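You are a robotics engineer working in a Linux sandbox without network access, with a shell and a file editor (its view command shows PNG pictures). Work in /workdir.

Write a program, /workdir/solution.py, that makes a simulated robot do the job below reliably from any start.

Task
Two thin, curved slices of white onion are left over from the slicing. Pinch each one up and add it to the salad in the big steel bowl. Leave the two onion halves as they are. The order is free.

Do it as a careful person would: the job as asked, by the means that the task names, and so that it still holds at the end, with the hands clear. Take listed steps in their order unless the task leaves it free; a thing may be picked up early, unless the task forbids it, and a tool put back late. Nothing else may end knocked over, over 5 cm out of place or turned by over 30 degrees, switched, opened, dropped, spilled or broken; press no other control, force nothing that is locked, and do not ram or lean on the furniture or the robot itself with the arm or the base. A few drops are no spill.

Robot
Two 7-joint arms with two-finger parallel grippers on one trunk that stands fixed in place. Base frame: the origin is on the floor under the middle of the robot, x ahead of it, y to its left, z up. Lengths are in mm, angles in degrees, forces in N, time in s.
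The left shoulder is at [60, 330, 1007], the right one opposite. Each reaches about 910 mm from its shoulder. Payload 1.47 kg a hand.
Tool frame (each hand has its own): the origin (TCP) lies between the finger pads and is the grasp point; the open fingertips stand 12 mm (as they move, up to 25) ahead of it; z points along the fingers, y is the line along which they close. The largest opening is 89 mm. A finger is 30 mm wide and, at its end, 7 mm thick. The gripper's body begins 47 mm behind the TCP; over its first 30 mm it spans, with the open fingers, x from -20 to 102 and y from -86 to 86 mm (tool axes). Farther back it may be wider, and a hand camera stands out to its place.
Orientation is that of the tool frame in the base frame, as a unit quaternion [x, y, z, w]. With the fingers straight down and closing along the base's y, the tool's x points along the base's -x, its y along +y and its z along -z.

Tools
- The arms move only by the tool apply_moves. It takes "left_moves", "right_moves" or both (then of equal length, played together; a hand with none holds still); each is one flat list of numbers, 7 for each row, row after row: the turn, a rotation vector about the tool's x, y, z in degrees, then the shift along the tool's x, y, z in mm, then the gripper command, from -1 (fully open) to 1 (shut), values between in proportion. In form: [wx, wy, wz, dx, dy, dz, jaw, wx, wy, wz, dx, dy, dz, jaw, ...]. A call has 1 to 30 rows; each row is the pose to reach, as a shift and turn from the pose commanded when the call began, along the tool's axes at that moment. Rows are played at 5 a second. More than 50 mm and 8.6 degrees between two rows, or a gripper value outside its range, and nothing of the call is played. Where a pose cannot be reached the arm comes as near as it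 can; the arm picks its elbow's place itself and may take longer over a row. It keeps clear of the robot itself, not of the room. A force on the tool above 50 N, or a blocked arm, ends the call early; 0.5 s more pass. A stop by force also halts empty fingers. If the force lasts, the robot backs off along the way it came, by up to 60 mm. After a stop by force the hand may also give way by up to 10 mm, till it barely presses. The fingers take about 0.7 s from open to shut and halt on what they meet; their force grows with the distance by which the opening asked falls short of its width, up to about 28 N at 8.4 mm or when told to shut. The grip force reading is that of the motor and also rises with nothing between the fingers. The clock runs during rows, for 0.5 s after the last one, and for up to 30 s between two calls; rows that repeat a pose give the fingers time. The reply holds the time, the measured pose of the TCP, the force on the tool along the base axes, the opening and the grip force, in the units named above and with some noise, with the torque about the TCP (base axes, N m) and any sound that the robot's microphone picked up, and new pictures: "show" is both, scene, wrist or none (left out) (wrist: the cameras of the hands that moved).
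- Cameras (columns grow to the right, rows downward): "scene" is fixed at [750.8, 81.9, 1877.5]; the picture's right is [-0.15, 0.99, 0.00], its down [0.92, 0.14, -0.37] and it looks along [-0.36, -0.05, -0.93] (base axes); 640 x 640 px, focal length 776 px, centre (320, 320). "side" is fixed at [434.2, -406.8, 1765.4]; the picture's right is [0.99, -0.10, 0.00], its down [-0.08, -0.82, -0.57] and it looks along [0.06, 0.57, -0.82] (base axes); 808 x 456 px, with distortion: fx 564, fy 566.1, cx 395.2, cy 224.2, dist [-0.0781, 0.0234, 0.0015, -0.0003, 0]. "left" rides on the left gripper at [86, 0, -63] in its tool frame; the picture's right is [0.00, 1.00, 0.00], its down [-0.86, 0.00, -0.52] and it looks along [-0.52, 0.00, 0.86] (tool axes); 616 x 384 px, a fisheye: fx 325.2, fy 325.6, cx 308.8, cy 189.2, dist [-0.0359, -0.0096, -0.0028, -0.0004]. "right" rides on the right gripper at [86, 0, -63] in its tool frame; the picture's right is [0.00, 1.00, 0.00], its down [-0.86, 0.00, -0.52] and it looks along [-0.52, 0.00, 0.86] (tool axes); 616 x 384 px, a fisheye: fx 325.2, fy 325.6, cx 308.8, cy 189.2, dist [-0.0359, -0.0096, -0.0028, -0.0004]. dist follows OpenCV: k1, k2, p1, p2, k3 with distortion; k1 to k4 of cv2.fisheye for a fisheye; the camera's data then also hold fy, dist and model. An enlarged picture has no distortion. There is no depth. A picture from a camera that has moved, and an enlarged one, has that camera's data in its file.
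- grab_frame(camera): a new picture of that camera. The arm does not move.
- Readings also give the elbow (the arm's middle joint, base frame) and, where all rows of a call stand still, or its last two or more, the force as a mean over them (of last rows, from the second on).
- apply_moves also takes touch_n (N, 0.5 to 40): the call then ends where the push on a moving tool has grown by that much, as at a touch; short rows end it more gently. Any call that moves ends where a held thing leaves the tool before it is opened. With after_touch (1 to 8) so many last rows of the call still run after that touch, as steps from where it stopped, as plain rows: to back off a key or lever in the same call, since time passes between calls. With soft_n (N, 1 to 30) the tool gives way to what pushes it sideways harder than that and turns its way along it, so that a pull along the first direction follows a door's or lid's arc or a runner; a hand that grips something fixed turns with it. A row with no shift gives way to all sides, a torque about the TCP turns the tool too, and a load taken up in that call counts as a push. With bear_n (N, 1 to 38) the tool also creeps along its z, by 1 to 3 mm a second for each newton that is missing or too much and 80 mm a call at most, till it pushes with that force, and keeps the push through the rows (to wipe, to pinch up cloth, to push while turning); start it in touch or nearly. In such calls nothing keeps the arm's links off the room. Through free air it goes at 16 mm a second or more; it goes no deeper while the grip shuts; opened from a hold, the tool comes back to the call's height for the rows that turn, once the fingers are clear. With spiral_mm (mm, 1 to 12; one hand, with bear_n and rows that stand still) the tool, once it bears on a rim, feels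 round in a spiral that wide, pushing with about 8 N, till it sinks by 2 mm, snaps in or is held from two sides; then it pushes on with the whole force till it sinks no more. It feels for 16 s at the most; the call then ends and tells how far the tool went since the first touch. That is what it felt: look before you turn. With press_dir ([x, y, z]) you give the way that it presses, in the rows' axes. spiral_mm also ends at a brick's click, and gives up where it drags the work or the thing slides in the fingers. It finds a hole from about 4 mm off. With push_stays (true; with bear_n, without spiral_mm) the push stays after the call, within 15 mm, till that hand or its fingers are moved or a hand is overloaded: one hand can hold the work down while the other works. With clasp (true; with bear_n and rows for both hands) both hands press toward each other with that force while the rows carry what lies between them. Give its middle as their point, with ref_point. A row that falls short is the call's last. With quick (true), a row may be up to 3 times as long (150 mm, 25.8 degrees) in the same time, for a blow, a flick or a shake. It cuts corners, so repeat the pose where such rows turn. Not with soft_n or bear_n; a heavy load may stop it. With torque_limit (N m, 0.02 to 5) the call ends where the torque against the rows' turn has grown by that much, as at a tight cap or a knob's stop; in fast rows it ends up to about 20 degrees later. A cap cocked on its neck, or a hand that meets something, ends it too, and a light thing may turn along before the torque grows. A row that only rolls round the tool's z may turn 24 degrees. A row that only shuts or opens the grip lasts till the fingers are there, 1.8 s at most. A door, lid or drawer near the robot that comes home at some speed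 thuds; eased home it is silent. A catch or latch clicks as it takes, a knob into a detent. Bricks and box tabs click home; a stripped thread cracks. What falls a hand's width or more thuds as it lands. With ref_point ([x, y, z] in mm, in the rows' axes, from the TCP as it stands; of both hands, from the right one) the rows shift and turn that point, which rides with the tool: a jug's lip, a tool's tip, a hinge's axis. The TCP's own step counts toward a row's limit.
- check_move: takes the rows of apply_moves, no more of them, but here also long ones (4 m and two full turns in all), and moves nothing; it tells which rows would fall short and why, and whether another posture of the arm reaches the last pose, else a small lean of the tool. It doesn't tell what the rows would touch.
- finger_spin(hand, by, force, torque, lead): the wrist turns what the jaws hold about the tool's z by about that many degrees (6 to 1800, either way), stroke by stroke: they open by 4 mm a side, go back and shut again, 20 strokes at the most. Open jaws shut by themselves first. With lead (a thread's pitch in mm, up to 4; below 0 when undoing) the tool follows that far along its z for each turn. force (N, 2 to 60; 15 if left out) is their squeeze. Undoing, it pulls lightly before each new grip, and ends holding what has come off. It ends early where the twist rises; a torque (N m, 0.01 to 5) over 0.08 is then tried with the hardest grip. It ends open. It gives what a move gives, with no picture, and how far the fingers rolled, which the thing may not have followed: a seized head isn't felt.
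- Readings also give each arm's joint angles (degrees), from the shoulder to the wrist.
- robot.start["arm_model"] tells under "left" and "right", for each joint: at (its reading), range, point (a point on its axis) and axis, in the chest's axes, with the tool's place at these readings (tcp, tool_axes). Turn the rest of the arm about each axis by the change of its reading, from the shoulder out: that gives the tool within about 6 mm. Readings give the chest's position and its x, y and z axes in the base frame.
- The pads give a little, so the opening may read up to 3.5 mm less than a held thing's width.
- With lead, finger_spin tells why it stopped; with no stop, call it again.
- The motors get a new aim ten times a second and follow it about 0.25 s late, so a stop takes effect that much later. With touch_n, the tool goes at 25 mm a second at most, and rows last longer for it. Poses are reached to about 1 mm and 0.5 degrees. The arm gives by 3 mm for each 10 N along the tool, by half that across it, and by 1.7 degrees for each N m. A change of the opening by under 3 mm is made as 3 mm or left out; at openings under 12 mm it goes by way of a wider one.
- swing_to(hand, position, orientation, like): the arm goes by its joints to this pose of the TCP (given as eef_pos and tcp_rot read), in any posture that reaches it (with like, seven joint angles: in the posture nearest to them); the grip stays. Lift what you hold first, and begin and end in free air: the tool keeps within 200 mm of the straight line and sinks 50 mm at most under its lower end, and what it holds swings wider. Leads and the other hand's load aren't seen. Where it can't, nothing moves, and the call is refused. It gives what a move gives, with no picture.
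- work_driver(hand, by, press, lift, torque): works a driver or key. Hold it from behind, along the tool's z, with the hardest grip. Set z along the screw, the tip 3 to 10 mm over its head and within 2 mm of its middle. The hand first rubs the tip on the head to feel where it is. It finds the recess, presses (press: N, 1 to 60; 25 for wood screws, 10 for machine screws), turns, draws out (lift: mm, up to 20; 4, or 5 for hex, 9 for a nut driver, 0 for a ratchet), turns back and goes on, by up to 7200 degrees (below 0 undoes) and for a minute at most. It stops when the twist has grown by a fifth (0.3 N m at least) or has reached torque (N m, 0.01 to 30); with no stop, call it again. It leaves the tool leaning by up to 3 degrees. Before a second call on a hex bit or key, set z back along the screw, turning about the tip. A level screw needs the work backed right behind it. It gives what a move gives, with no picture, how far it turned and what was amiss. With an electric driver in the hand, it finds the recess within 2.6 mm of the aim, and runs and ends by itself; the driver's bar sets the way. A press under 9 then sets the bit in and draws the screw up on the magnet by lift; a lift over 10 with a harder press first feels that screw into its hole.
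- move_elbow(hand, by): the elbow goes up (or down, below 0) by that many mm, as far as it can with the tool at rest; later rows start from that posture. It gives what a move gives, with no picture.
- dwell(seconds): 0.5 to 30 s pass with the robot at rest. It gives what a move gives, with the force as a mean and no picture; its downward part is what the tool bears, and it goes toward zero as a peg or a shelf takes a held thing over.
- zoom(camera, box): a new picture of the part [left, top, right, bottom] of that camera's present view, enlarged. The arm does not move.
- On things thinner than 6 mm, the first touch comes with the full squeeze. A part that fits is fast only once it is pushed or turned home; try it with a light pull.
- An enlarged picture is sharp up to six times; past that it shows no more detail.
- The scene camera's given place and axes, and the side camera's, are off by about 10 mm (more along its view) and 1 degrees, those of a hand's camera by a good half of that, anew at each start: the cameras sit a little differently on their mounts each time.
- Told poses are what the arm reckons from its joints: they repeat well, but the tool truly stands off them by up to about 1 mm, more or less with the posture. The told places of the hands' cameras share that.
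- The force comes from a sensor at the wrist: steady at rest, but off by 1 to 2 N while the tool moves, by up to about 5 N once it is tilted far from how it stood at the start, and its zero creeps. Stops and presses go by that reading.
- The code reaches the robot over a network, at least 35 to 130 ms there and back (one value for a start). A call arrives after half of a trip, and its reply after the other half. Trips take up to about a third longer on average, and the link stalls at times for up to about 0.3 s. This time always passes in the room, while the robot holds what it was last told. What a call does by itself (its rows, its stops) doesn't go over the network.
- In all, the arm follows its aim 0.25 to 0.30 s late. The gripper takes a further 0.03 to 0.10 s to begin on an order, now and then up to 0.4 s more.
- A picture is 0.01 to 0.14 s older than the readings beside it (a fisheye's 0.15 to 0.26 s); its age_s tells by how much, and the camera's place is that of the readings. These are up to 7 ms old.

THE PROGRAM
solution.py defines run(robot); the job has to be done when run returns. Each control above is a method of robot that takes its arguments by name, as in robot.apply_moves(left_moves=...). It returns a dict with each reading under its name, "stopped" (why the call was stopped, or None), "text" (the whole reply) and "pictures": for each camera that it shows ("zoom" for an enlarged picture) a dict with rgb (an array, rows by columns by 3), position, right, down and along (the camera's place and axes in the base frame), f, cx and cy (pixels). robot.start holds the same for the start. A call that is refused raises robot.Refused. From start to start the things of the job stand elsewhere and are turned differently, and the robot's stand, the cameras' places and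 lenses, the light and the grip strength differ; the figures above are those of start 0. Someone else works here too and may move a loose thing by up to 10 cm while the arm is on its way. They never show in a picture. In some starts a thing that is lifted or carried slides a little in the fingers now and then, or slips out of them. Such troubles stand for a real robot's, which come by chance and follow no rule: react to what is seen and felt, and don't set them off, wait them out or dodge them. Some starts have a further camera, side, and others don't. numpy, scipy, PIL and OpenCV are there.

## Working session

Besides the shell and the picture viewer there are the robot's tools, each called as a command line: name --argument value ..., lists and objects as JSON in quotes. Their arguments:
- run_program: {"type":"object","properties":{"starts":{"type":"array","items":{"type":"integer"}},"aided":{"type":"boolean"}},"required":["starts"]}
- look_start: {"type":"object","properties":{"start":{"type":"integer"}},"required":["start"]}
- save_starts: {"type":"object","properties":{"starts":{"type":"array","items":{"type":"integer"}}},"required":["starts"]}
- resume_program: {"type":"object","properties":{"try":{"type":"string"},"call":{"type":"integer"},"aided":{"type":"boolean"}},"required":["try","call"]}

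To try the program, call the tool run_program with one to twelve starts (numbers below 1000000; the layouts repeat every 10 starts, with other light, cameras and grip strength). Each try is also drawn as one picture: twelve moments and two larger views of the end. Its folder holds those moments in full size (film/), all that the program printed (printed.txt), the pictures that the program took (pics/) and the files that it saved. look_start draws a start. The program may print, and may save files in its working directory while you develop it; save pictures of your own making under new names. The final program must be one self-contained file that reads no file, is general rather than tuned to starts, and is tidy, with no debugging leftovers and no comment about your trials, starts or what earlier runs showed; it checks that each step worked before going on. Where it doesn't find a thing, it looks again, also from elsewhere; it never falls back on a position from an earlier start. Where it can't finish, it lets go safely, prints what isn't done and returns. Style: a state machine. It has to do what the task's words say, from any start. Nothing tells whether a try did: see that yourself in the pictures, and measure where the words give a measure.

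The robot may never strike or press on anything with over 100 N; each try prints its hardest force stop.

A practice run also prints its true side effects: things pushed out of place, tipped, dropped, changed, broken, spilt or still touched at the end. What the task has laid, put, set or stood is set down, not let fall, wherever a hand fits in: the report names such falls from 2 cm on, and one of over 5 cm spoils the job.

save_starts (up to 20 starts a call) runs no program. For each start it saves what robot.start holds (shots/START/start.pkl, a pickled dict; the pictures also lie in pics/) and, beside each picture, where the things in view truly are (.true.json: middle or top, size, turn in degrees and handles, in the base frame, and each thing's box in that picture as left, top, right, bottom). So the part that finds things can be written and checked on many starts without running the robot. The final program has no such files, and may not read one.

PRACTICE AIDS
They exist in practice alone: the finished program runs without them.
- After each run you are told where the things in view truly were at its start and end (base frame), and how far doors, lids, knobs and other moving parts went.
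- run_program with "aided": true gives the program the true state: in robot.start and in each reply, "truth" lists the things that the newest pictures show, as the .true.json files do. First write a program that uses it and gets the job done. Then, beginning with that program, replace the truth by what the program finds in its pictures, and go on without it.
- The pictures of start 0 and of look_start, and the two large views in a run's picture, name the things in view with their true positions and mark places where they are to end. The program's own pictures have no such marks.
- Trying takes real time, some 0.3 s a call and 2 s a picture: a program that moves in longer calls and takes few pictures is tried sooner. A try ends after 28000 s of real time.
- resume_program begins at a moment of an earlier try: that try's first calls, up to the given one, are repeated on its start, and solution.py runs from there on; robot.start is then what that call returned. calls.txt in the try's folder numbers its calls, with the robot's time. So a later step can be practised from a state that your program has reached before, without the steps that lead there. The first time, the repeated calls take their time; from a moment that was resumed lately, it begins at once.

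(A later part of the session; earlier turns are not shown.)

run_program --starts '[710,45821,9932,163,804114,2695,31416,57727,868,141429,600605,70246]'

```text
start 710: the program ran to its end; ended at 183 s after 150 calls; force stops 0; side effects: none; picture: runs/039_start710/film.png
truly, at the start (base frame, mm): slice of onion middle [686.0, -123.0, 883.0], turned 59.0 degrees; big steel salad bowl middle [490.0, 170.0, 929.0], turned -90.0 degrees; slice of onion middle [686.0, -30.0, 883.0], turned -32.0 degrees; slice of tomato middle [415.0, 174.0, 921.0], turned -80.0 degrees; strip of chilli middle [415.0, 124.0, 918.0], turned -78.0 degrees; slice of tomato middle [437.0, 92.0, 926.0], turned -90.0 degrees; slice of tomato middle [424.0, 175.0, 916.0], turned -90.0 degrees; crumb of minced pork middle [419.0, 147.0, 910.0], turned -89.0 degrees; pinch of chopped herbs middle [413.0, 160.0, 917.0], turned -88.0 degrees; slice of tomato middle [443.0, 118.0, 914.0], turned -92.0 degrees; slice of tomato middle [445.0, 169.0, 910.0], turned -90.0 degrees; slice of tomato middle [465.0, 129.0, 917.0], turned -91.0 degrees; pinch of chopped herbs middle [423.0, 206.0, 915.0], turned -91.0 degrees; pinch of chopped herbs middle [434.0, 126.0, 903.0], turned -90.0 degrees; slice of tomato middle [459.0, 197.0, 919.0], turned -89.0 degrees; slice of tomato middle [456.0, 207.0, 911.0], turned -89.0 degrees
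truly, at the end (base frame, mm): slice of onion middle [501.0, 163.0, 923.0], turned 86.0 degrees; big steel salad bowl middle [490.0, 170.0, 929.0], turned -90.0 degrees; slice of onion middle [488.0, 171.0, 922.0], turned -27.0 degrees; pinch of chopped herbs middle [444.0, 226.0, 910.0], turned -89.0 degrees; slice of tomato middle [480.0, 234.0, 918.0], turned -88.0 degrees; pinch of chopped herbs middle [423.0, 206.0, 915.0], turned -91.0 degrees; slice of tomato middle [415.0, 174.0, 921.0], turned -80.0 degrees; slice of tomato middle [487.0, 242.0, 915.0], turned -88.0 degrees; strip of chilli middle [477.0, 219.0, 916.0], turned -73.0 degrees; slice of tomato middle [455.0, 208.0, 911.0], turned -89.0 degrees; slice of tomato middle [459.0, 198.0, 919.0], turned -87.0 degrees; slice of tomato middle [424.0, 175.0, 916.0], turned -90.0 degrees; pinch of chopped herbs middle [482.0, 237.0, 903.0], turned -90.0 degrees; slice of tomato middle [485.0, 215.0, 910.0], turned -90.0 degrees; strip of chilli middle [485.0, 208.0, 914.0], turned -92.0 degrees; pinch of chopped herbs middle [467.0, 208.0, 903.0], turned -90.0 degrees
truly, parts that move: top drawer slides from 0 (shut) to 475 (open) mm: 0 at the start, 0 to 0 on the way, 0 at the end
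Done: both slices are in the salad

start 45821: the program ran to its end; ended at 165 s after 146 calls; force stops 0; side effects: none; picture: runs/039_start45821/film.png
truly, at the start (base frame, mm): slice of onion middle [690.0, -100.0, 883.0], turned -90.0 degrees; big steel salad bowl middle [467.0, 176.0, 929.0], turned 8.0 degrees; slice of onion middle [690.0, -20.0, 883.0], turned -90.0 degrees; slice of tomato middle [405.0, 157.0, 919.0], turned 10.0 degrees; slice of tomato middle [396.0, 163.0, 915.0], turned 10.0 degrees; strip of chilli middle [395.0, 197.0, 917.0], turned 13.0 degrees; strip of chilli middle [410.0, 189.0, 919.0], turned 17.0 degrees; strip of chilli middle [420.0, 156.0, 916.0], turned 24.0 degrees; strip of chilli middle [399.0, 203.0, 916.0], turned 16.0 degrees; strip of chilli middle [418.0, 198.0, 917.0], turned 1.0 degrees; slice of tomato middle [405.0, 195.0, 911.0], turned 5.0 degrees; strip of chilli middle [430.0, 166.0, 914.0], turned 6.0 degrees; slice of tomato middle [444.0, 142.0, 919.0], turned 9.0 degrees; slice of tomato middle [423.0, 165.0, 910.0], turned 8.0 degrees; strip of chilli middle [436.0, 193.0, 917.0], turned 9.0 degrees; pinch of chopped herbs middle [418.0, 122.0, 910.0], turned 9.0 degrees
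truly, at the end (base frame, mm): slice of onion middle [492.0, 155.0, 916.0], turned -57.0 degrees; big steel salad bowl middle [467.0, 176.0, 929.0], turned 8.0 degrees; slice of onion middle [464.0, 178.0, 924.0], turned -72.0 degrees; slice of tomato middle [422.0, 224.0, 912.0], turned 8.0 degrees; strip of chilli middle [399.0, 203.0, 916.0], turned 16.0 degrees; strip of chilli middle [395.0, 197.0, 917.0], turned 13.0 degrees; pinch of chopped herbs middle [416.0, 228.0, 903.0], turned 8.0 degrees; strip of chilli middle [418.0, 198.0, 917.0], turned 1.0 degrees; strip of chilli middle [410.0, 189.0, 919.0], turned 17.0 degrees; slice of tomato middle [405.0, 195.0, 911.0], turned 5.0 degrees; pinch of chopped herbs middle [450.0, 240.0, 903.0], turned 8.0 degrees; slice of tomato middle [469.0, 235.0, 911.0], turned 8.0 degrees; pinch of chopped herbs middle [401.0, 199.0, 903.0], turned 8.0 degrees; strip of chilli middle [436.0, 193.0, 917.0], turned 9.0 degrees; slice of tomato middle [430.0, 191.0, 912.0], turned 8.0 degrees; pinch of chopped herbs middle [439.0, 210.0, 903.0], turned 8.0 degrees
truly, parts that move: top drawer slides from 0 (shut) to 475 (open) mm: 0 at the start, 0 to 0 on the way, 0 at the end
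Done: both slices are in the salad

start 9932: the program ran to its end; ended at 169 s after 154 calls; force stops 0; side effects: none; picture: runs/039_start9932/film.png
truly, at the start (base frame, mm): slice of onion middle [649.0, -218.0, 883.0], turned -64.0 degrees; big steel salad bowl middle [402.0, 73.0, 929.0], turned 180.0 degrees; slice of onion middle [644.0, -92.0, 883.0], turned 39.0 degrees; slice of tomato middle [324.0, 126.0, 926.0], turned -180.0 degrees; slice of tomato middle [361.0, 99.0, 917.0], turned 179.0 degrees; slice of tomato middle [350.0, 120.0, 914.0], turned 178.0 degrees; strip of chilli middle [356.0, 149.0, 918.0], turned -168.0 degrees; strip of chilli middle [376.0, 42.0, 922.0], turned 180.0 degrees; strip of chilli middle [323.0, 65.0, 909.0], turned -163.0 degrees; strip of chilli middle [368.0, 63.0, 913.0], turned -173.0 degrees; slice of tomato middle [407.0, 148.0, 921.0], turned -170.0 degrees; pinch of chopped herbs middle [339.0, 105.0, 903.0], turned 179.0 degrees; pinch of chopped herbs middle [336.0, 67.0, 903.0], turned 180.0 degrees; slice of tomato middle [389.0, 44.0, 916.0], turned -180.0 degrees; slice of tomato middle [408.0, 139.0, 916.0], turned -180.0 degrees; pinch of chopped herbs middle [358.0, 129.0, 903.0], turned 180.0 degrees
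truly, at the end (base frame, mm): slice of onion middle [383.0, 68.0, 924.0], turned -16.0 degrees; big steel salad bowl middle [402.0, 73.0, 929.0], turned 180.0 degrees; slice of onion middle [393.0, 74.0, 921.0], turned 58.0 degrees; strip of chilli middle [356.0, 148.0, 917.0], turned -168.0 degrees; slice of tomato middle [324.0, 126.0, 926.0], turned -180.0 degrees; slice of tomato middle [407.0, 148.0, 921.0], turned -170.0 degrees; pinch of chopped herbs middle [393.0, 150.0, 917.0], turned -178.0 degrees; slice of tomato middle [407.0, 139.0, 916.0], turned -180.0 degrees; slice of tomato middle [350.0, 120.0, 914.0], turned 178.0 degrees; pinch of chopped herbs middle [358.0, 129.0, 903.0], turned 180.0 degrees
truly, parts that move: top drawer slides from 0 (shut) to 475 (open) mm: 0 at the start, 0 to 0 on the way, 0 at the end
Done: both slices are in the salad

start 163: the program ran to its end; ended at 174 s after 148 calls; force stops 0; side effects: none; picture: runs/039_start163/film.png
truly, at the start (base frame, mm): slice of onion middle [611.0, -217.0, 883.0], turned 108.0 degrees; big steel salad bowl middle [440.0, 70.0, 929.0], turned -90.0 degrees; slice of onion middle [661.0, -86.0, 883.0], turned -95.0 degrees; slice of tomato middle [365.0, 74.0, 921.0], turned -80.0 degrees; slice of tomato middle [387.0, -8.0, 926.0], turned -90.0 degrees; slice of tomato middle [374.0, 75.0, 916.0], turned -90.0 degrees; slice of tomato middle [409.0, 98.0, 919.0], turned -89.0 degrees; slice of tomato middle [415.0, 29.0, 917.0], turned -91.0 degrees; strip of chilli middle [365.0, 24.0, 918.0], turned -78.0 degrees; slice of tomato middle [441.0, 86.0, 918.0], turned -89.0 degrees; slice of tomato middle [395.0, 69.0, 910.0], turned -90.0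 degrees; slice of tomato middle [393.0, 18.0, 914.0], turned -92.0 degrees; strip of chilli middle [427.0, 119.0, 916.0], turned -74.0 degrees; pinch of chopped herbs middle [363.0, 60.0, 917.0], turned -88.0 degrees; strip of chilli middle [471.0, 44.0, 922.0], turned -90.0 degrees; slice of tomato middle [406.0, 107.0, 911.0], turned -89.0 degrees
truly, at the end (base frame, mm): slice of onion middle [424.0, 51.0, 919.0], turned 139.0 degrees; big steel salad bowl middle [440.0, 70.0, 929.0], turned -90.0 degrees; slice of onion middle [460.0, 66.0, 920.0], turned -68.0 degrees; slice of tomato middle [430.0, 134.0, 918.0], turned -88.0 degrees; slice of tomato middle [437.0, 142.0, 915.0], turned -88.0 degrees
Done: both slices are in the salad

start 804114: the program ran to its end; ended at 168 s after 151 calls; force stops 0; side effects: none; picture: runs/039_start804114/film.png
truly, at the start (base frame, mm): slice of onion middle [619.0, -209.0, 883.0], turned -110.0 degrees; big steel salad bowl middle [440.0, 70.0, 929.0], turned -90.0 degrees; slice of onion middle [623.0, -74.0, 883.0], turned 112.0 degrees; slice of tomato middle [365.0, 74.0, 921.0], turned -80.0 degrees; slice of tomato middle [409.0, 97.0, 919.0], turned -89.0 degrees; slice of tomato middle [374.0, 75.0, 916.0], turned -90.0 degrees; slice of tomato middle [430.0, 134.0, 919.0], turned -88.0 degrees; strip of chilli middle [427.0, 119.0, 916.0], turned -74.0 degrees; slice of tomato middle [441.0, 86.0, 918.0], turned -89.0 degrees; slice of tomato middle [406.0, 107.0, 911.0], turned -89.0 degrees; strip of chilli middle [436.0, 108.0, 914.0], turned -92.0 degrees; slice of tomato middle [437.0, 142.0, 915.0], turned -88.0 degrees; slice of tomato middle [395.0, 69.0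, 910.0], turned -90.0 degrees; strip of chilli middle [461.0, 124.0, 919.0], turned -81.0 degrees; pinch of chopped herbs middle [373.0, 106.0, 915.0], turned -91.0 degrees; strip of chilli middle [459.0, 90.0, 917.0], turned -79.0 degrees
truly, at the end (base frame, mm): slice of onion middle [473.0, 39.0, 921.0], turned -68.0 degrees; big steel salad bowl middle [440.0, 70.0, 929.0], turned -90.0 degrees; slice of onion middle [433.0, 55.0, 919.0], turned 123.0 degrees; slice of tomato middle [430.0, 134.0, 918.0], turned -88.0 degrees; slice of tomato middle [437.0, 142.0, 915.0], turned -88.0 degrees
Done: both slices are in the salad

start 2695: the program ran to its end; ended at 165 s after 146 calls; force stops 0; side effects: none; picture: runs/039_start2695/film.png
truly, at the start (base frame, mm): slice of onion middle [690.0, -150.0, 883.0], turned -90.0 degrees; big steel salad bowl middle [485.0, 113.0, 929.0], turned 89.0 degrees; slice of onion middle [677.0, -41.0, 883.0], turned 106.0 degrees; slice of tomato middle [427.0, 124.0, 911.0], turned 89.0 degrees; strip of chilli middle [453.0, 45.0, 917.0], turned 94.0 degrees; slice of tomato middle [430.0, 76.0, 912.0], turned 89.0 degrees; strip of chilli middle [454.0, 139.0, 922.0], turned 90.0 degrees; strip of chilli middle [448.0, 50.0, 916.0], turned 97.0 degrees; pinch of chopped herbs middle [419.0, 106.0, 903.0], turned 89.0 degrees; slice of tomato middle [456.0, 126.0, 916.0], turned 90.0 degrees; strip of chilli middle [456.0, 68.0, 917.0], turned 82.0 degrees; pinch of chopped herbs middle [423.0, 145.0, 903.0], turned 89.0 degrees; strip of chilli middle [464.0, 85.0, 917.0], turned 90.0 degrees; strip of chilli middle [466.0, 93.0, 917.0], turned 100.0 degrees; pinch of chopped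 herbs middle [426.0, 71.0, 903.0], turned 89.0 degrees; strip of chilli middle [464.0, 59.0, 919.0], turned 98.0 degrees
truly, at the end (base frame, mm): slice of onion middle [515.0, 119.0, 926.0], turned -74.0 degrees; big steel salad bowl middle [485.0, 113.0, 929.0], turned 89.0 degrees; slice of onion middle [474.0, 117.0, 922.0], turned 127.0 degrees; crumb of minced pork middle [475.0, 195.0, 914.0], turned 96.0 degrees; strip of chilli middle [477.0, 192.0, 909.0], turned 107.0 degrees; crumb of minced pork middle [464.0, 176.0, 911.0], turned 90.0 degrees; pinch of chopped herbs middle [444.0, 172.0, 903.0], turned 89.0 degrees; crumb of minced pork middle [494.0, 187.0, 910.0], turned 89.0 degrees; strip of chilli middle [454.0, 139.0, 922.0], turned 90.0 degrees
truly, parts that move: top drawer slides from 0 (shut) to 475 (open) mm: 0 at the start, 0 to 0 on the way, 0 at the end
Done: both slices are in the salad

start 31416: the program ran to its end; ended at 214 s after 174 calls; force stops 0; side effects: none; picture: runs/039_start31416/film.png
truly, at the start (base frame, mm): slice of onion middle [721.0, -236.0, 883.0], turned 171.0 degrees; big steel salad bowl middle [523.0, 53.0, 929.0], turned 87.0 degrees; slice of onion middle [749.0, -72.0, 883.0], turned -107.0 degrees; strip of chilli middle [493.0, 81.0, 922.0], turned 87.0 degrees; slice of tomato middle [465.0, 67.0, 911.0], turned 87.0 degrees; slice of tomato middle [495.0, 67.0, 916.0], turned 87.0 degrees; slice of tomato middle [467.0, 19.0, 912.0], turned 87.0 degrees; pinch of chopped herbs middle [457.0, 49.0, 903.0], turned 87.0 degrees; pinch of chopped herbs middle [462.0, 88.0, 903.0], turned 87.0 degrees; strip of chilli middle [503.0, 34.0, 917.0], turned 98.0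 degrees; strip of chilli middle [500.0, 26.0, 917.0], turned 87.0 degrees; strip of chilli middle [492.0, 9.0, 917.0], turned 79.0 degrees; strip of chilli middle [483.0, -8.0, 916.0], turned 95.0 degrees; pinch of chopped herbs middle [462.0, 14.0, 903.0], turned 87.0 degrees; strip of chilli middle [499.0, 0.0, 919.0], turned 96.0 degrees; strip of chilli middle [488.0, -14.0, 918.0], turned 91.0 degrees
truly, at the end (base frame, mm): slice of onion middle [522.0, 72.0, 921.0], turned -152.0 degrees; big steel salad bowl middle [523.0, 53.0, 929.0], turned 87.0 degrees; slice of onion middle [520.0, 47.0, 918.0], turned -123.0 degrees
truly, parts that move: top drawer slides from 0 (shut) to 475 (open) mm: 0 at the start, 0 to 0 on the way, 0 at the end
Done: both slices are in the salad

start 57727: the program ran to its end; ended at 192 s after 160 calls; force stops 0; side effects: none; picture: runs/039_start57727/film.png
truly, at the start (base frame, mm): slice of onion middle [658.0, -163.0, 883.0], turned 61.0 degrees; big steel salad bowl middle [459.0, 115.0, 929.0], turned -86.0 degrees; slice of onion middle [693.0, -30.0, 883.0], turned 46.0 degrees; slice of tomato middle [384.0, 114.0, 921.0], turned -76.0 degrees; slice of tomato middle [392.0, 115.0, 916.0], turned -86.0 degrees; slice of tomato middle [427.0, 140.0, 919.0], turned -85.0 degrees; slice of tomato middle [444.0, 178.0, 919.0], turned -84.0 degrees; strip of chilli middle [442.0, 163.0, 916.0], turned -70.0 degrees; pinch of chopped herbs middle [389.0, 146.0, 915.0], turned -87.0 degrees; slice of tomato middle [422.0, 150.0, 911.0], turned -85.0 degrees; slice of tomato middle [414.0, 111.0, 910.0], turned -86.0 degrees; strip of chilli middle [387.0, 63.0, 918.0], turned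 -74.0 degrees; pinch of chopped herbs middle [383.0, 100.0, 917.0], turned -84.0 degrees; slice of tomato middle [459.0, 131.0, 918.0], turned -85.0 degrees; strip of chilli middle [452.0, 153.0, 914.0], turned -88.0 degrees; pinch of chopped herbs middle [409.0, 168.0, 910.0], turned -85.0 degrees
truly, at the end (base frame, mm): slice of onion middle [424.0, 117.0, 920.0], turned 94.0 degrees; big steel salad bowl middle [459.0, 115.0, 929.0], turned -86.0 degrees; slice of onion middle [459.0, 116.0, 919.0], turned 57.0 degrees; slice of tomato middle [444.0, 178.0, 918.0], turned -84.0 degrees; slice of tomato middle [451.0, 187.0, 915.0], turned -84.0 degrees; pinch of chopped herbs middle [409.0, 168.0, 910.0], turned -85.0 degrees; strip of chilli middle [442.0, 163.0, 916.0], turned -70.0 degrees; slice of tomato middle [420.0, 151.0, 911.0], turned -85.0 degrees; pinch of chopped herbs middle [389.0, 146.0, 915.0], turned -87.0 degrees; strip of chilli middle [485.0, 185.0, 917.0], turned -81.0 degrees; slice of tomato middle [425.0, 142.0, 919.0], turned -84.0 degrees; strip of chilli middle [476.0, 170.0, 919.0], turned -77.0 degrees; slice of tomato middle [451.0, 159.0, 910.0], turned -86.0 degrees; strip of chilli middle [491.0, 180.0, 916.0], turned -78.0 degrees; strip of chilli middle [452.0, 153.0, 914.0], turned -88.0 degrees; slice of tomato middle [383.0, 113.0, 921.0], turned -74.0 degrees
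truly, parts that move: top drawer slides from 0 (shut) to 475 (open) mm: 0 at the start, 0 to 0 on the way, 0 at the end
Done: both slices are in the salad

start 868: the program ran to its end; ended at 171 s after 151 calls; force stops 0; side effects: none; picture: runs/039_start868/film.png
truly, at the start (base frame, mm): slice of onion middle [690.0, -150.0, 883.0], turned -90.0 degrees; big steel salad bowl middle [471.0, 2.0, 929.0], turned -171.0 degrees; slice of onion middle [702.0, -27.0, 883.0], turned 71.0 degrees; slice of tomato middle [385.0, 42.0, 926.0], turned -171.0 degrees; strip of chilli middle [450.0, -33.0, 922.0], turned -171.0 degrees; pinch of chopped herbs middle [420.0, -49.0, 903.0], turned -171.0 degrees; strip of chilli middle [394.0, -19.0, 909.0], turned -154.0 degrees; pinch of chopped herbs middle [450.0, -65.0, 903.0], turned -171.0 degrees; slice of tomato middle [470.0, -57.0, 911.0], turned -171.0 degrees; strip of chilli middle [413.0, 69.0, 918.0], turned -159.0 degrees; slice of tomato middle [463.0, -29.0, 916.0], turned -170.0 degrees; slice of tomato middle [412.0, 40.0, 914.0], turned -173.0 degrees; strip of chilli middle [439.0, -13.0, 913.0], turned -164.0 degrees; pinch of chopped herbs middle [407.0, -14.0, 903.0], turned -171.0 degrees; pinch of chopped herbs middle [439.0, -26.0, 903.0], turned -171.0 degrees; slice of tomato middle [427.0, 20.0, 917.0], turned -172.0 degrees
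truly, at the end (base frame, mm): slice of onion middle [466.0, 10.0, 922.0], turned -64.0 degrees; big steel salad bowl middle [471.0, 2.0, 929.0], turned -171.0 degrees; slice of onion middle [482.0, 9.0, 924.0], turned 79.0 degrees
truly, parts that move: top drawer slides from 0 (shut) to 475 (open) mm: 0 at the start, 0 to 0 on the way, 0 at the end
Done: both slices are in the salad

start 141429: the program ran to its end; ended at 172 s after 146 calls; force stops 0; side effects: none; picture: runs/039_start141429/film.png
truly, at the start (base frame, mm): slice of onion middle [667.0, -146.0, 883.0], turned 58.0 degrees; big steel salad bowl middle [490.0, 120.0, 929.0], turned -90.0 degrees; slice of onion middle [714.0, -58.0, 883.0], turned -93.0 degrees; slice of tomato middle [415.0, 124.0, 921.0], turned -80.0 degrees; strip of chilli middle [415.0, 74.0, 918.0], turned -78.0 degrees; slice of tomato middle [437.0, 42.0, 926.0], turned -90.0 degrees; slice of tomato middle [424.0, 125.0, 916.0], turned -90.0 degrees; pinch of chopped herbs middle [413.0, 110.0, 917.0], turned -88.0 degrees; pinch of chopped herbs middle [423.0, 156.0, 915.0], turned -91.0 degrees; slice of tomato middle [443.0, 68.0, 914.0], turned -92.0 degrees; slice of tomato middle [445.0, 119.0, 910.0], turned -90.0 degrees; slice of tomato middle [459.0, 147.0, 919.0], turned -89.0 degrees; slice of tomato middle [465.0, 79.0, 917.0], turned -91.0 degrees; pinch of chopped herbs middle [434.0, 76.0, 903.0], turned -90.0 degrees; slice of tomato middle [456.0, 157.0, 911.0], turned -89.0 degrees; pinch of chopped herbs middle [444.0, 176.0, 910.0], turned -89.0 degrees
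truly, at the end (base frame, mm): slice of onion middle [459.0, 135.0, 926.0], turned 86.0 degrees; big steel salad bowl middle [490.0, 120.0, 929.0], turned -90.0 degrees; slice of onion middle [544.0, 112.0, 918.0], turned -53.0 degrees; slice of tomato middle [480.0, 184.0, 918.0], turned -88.0 degrees; pinch of chopped herbs middle [444.0, 176.0, 910.0], turned -89.0 degrees; slice of tomato middle [487.0, 192.0, 915.0], turned -88.0 degrees; pinch of chopped herbs middle [423.0, 156.0, 915.0], turned -91.0 degrees; strip of chilli middle [477.0, 169.0, 916.0], turned -73.0 degrees; slice of tomato middle [415.0, 124.0, 921.0], turned -80.0 degrees; slice of tomato middle [456.0, 157.0, 911.0], turned -89.0 degrees; slice of tomato middle [460.0, 148.0, 919.0], turned -89.0 degrees
truly, parts that move: top drawer slides from 0 (shut) to 475 (open) mm: 0 at the start, 0 to 0 on the way, 0 at the end
Done: both slices are in the salad

start 600605: the program ran to its end; ended at 178 s after 164 calls; force stops 0; side effects: none; picture: runs/039_start600605/film.png
truly, at the start (base frame, mm): slice of onion middle [690.0, -150.0, 883.0], turned -90.0 degrees; big steel salad bowl middle [485.0, 113.0, 929.0], turned 89.0 degrees; slice of onion middle [677.0, -41.0, 883.0], turned 106.0 degrees; slice of tomato middle [430.0, 76.0, 912.0], turned 89.0 degrees; slice of tomato middle [427.0, 124.0, 911.0], turned 89.0 degrees; strip of chilli middle [454.0, 139.0, 922.0], turned 90.0 degrees; strip of chilli middle [448.0, 50.0, 916.0], turned 97.0 degrees; strip of chilli middle [456.0, 68.0, 917.0], turned 82.0 degrees; pinch of chopped herbs middle [419.0, 106.0, 903.0], turned 89.0 degrees; strip of chilli middle [453.0, 45.0, 917.0],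 turned 94.0 degrees; strip of chilli middle [464.0, 85.0, 917.0], turned 90.0 degrees; slice of tomato middle [456.0, 126.0, 916.0], turned 90.0 degrees; strip of chilli middle [464.0, 59.0, 919.0], turned 98.0 degrees; strip of chilli middle [466.0, 93.0, 917.0], turned 100.0 degrees; pinch of chopped herbs middle [426.0, 71.0, 903.0], turned 89.0 degrees; pinch of chopped herbs middle [423.0, 145.0, 903.0], turned 89.0 degrees
truly, at the end (base frame, mm): slice of onion middle [508.0, 121.0, 929.0], turned -75.0 degrees; big steel salad bowl middle [485.0, 113.0, 929.0], turned 89.0 degrees; slice of onion middle [467.0, 112.0, 925.0], turned 126.0 degrees; strip of chilli middle [477.0, 192.0, 909.0], turned 107.0 degrees; pinch of chopped herbs middle [444.0, 172.0, 903.0], turned 89.0 degrees; strip of chilli middle [454.0, 139.0, 922.0], turned 90.0 degrees
truly, parts that move: top drawer slides from 0 (shut) to 475 (open) mm: 0 at the start, 0 to 0 on the way, 0 at the end
Done: both slices are in the salad

start 70246: the program ran to its end; ended at 291 s after 203 calls; force stops 0; side effects: none; picture: runs/039_start70246/film.png
truly, at the start (base frame, mm): slice of onion middle [721.0, -236.0, 883.0], turned 171.0 degrees; big steel salad bowl middle [523.0, 53.0, 929.0], turned 87.0 degrees; slice of onion middle [749.0, -72.0, 883.0], turned -107.0 degrees; strip of chilli middle [493.0, 81.0, 922.0], turned 87.0 degrees; slice of tomato middle [465.0, 67.0, 911.0], turned 87.0 degrees; slice of tomato middle [495.0, 67.0, 916.0], turned 87.0 degrees; pinch of chopped herbs middle [462.0, 88.0, 903.0], turned 87.0 degrees; pinch of chopped herbs middle [457.0, 49.0, 903.0], turned 87.0 degrees; slice of tomato middle [467.0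, 19.0, 912.0], turned 87.0 degrees; strip of chilli middle [503.0, 34.0, 917.0], turned 98.0 degrees; strip of chilli middle [500.0, 26.0, 917.0], turned 87.0 degrees; pinch of chopped herbs middle [485.0, 114.0, 903.0], turned 87.0 degrees; strip of chilli middle [515.0, 88.0, 913.0], turned 94.0 degrees; strip of chilli middle [492.0, 9.0, 917.0], turned 79.0 degrees; pinch of chopped herbs middle [462.0, 14.0, 903.0], turned 87.0 degrees; strip of chilli middle [483.0, -8.0, 916.0], turned 95.0 degrees
truly, at the end (base frame, mm): slice of onion middle [527.0, 50.0, 920.0], turned -156.0 degrees; big steel salad bowl middle [523.0, 53.0, 929.0], turned 87.0 degrees; slice of onion middle [529.0, 19.0, 923.0], turned -111.0 degrees
truly, parts that move: top drawer slides from 0 (shut) to 475 (open) mm: 0 at the start, 0 to 0 on the way, 0 at the end
Done: both slices are in the salad
```

View /workdir/runs/039_start70246/film.png

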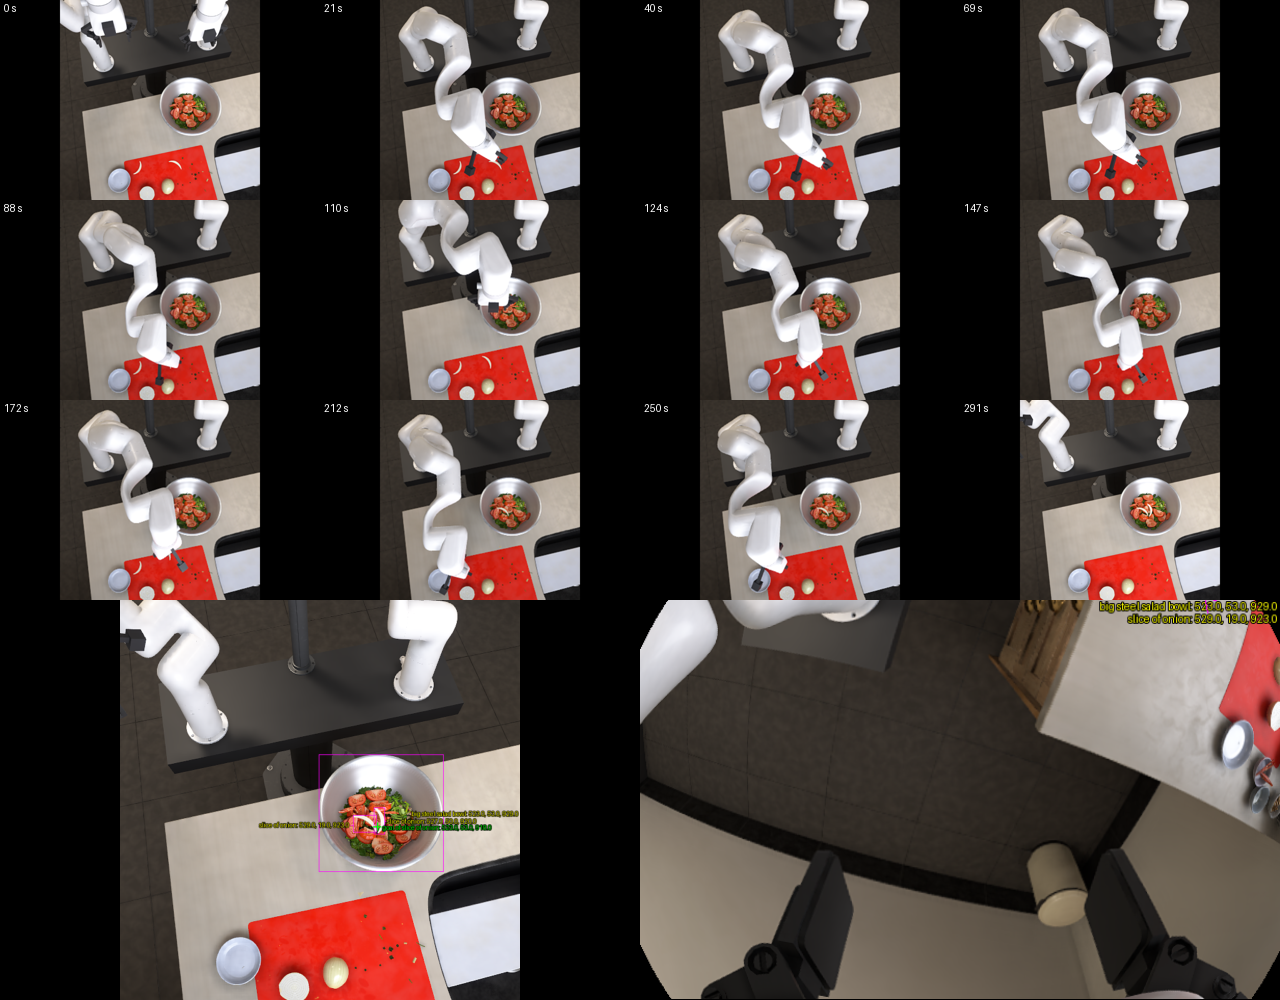

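View /workdir/runs/039_start141429/film.png

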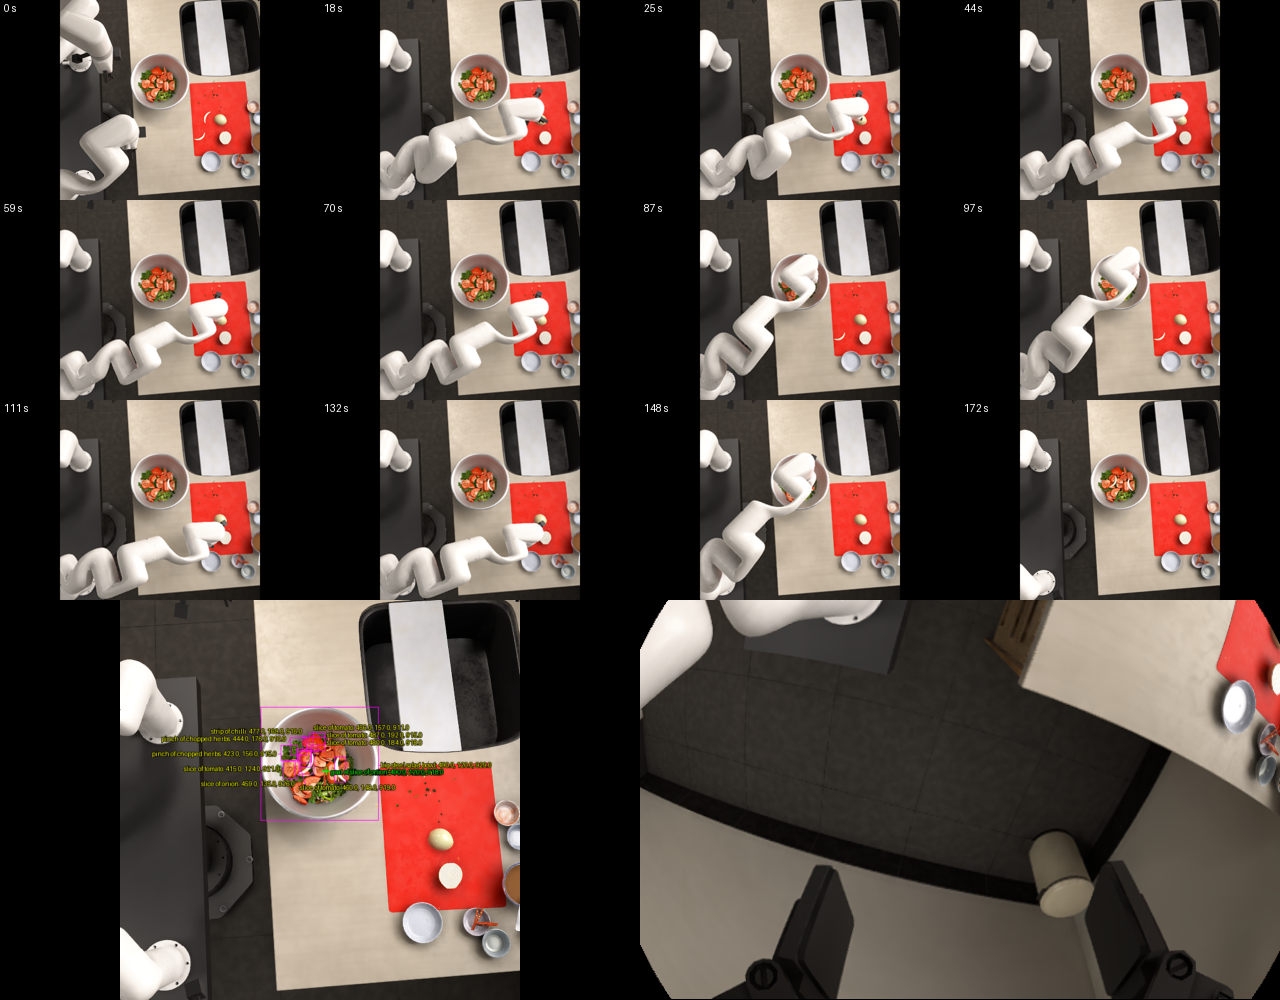

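```bash
cd /workdir; md5sum solution.py runs/039_start70246/solution.py; cat runs/039*/printed.txt | sort | uniq -c; grep -ihcE 'thud|crack' runs/039*/calls.txt | tr '\n' ' '; sed -n 1,12p solution.py; grep -n '#' solution.py | grep -iE 'start|trial|run [0-9]|debug|earlier'
```

```text
77d5ccf0a01e67344097798ad9f9abee  solution.py
77d5ccf0a01e67344097798ad9f9abee  runs/039_start70246/solution.py
     12 Done: both slices are in the salad
0 0 0 0 0 0 0 0 0 0 0 0 """Pinch up the two loose slices of onion and add them to the salad in the steel bowl.

The job is a state machine:

    SURVEY -> APPROACH -> DESCEND -> ALIGN -> PINCH -> LIFT -> CARRY -> LAY -> CHECK -> APPROACH or FINISH

A slice that cannot be pinched where it lies is first slid into the open: DESCEND -> DRAW.
That, and any step that fails, leads through RECOVER to a new look at the table.

Lengths are in mm, angles in degrees, forces in N.
"""
from collections import namedtuple
```

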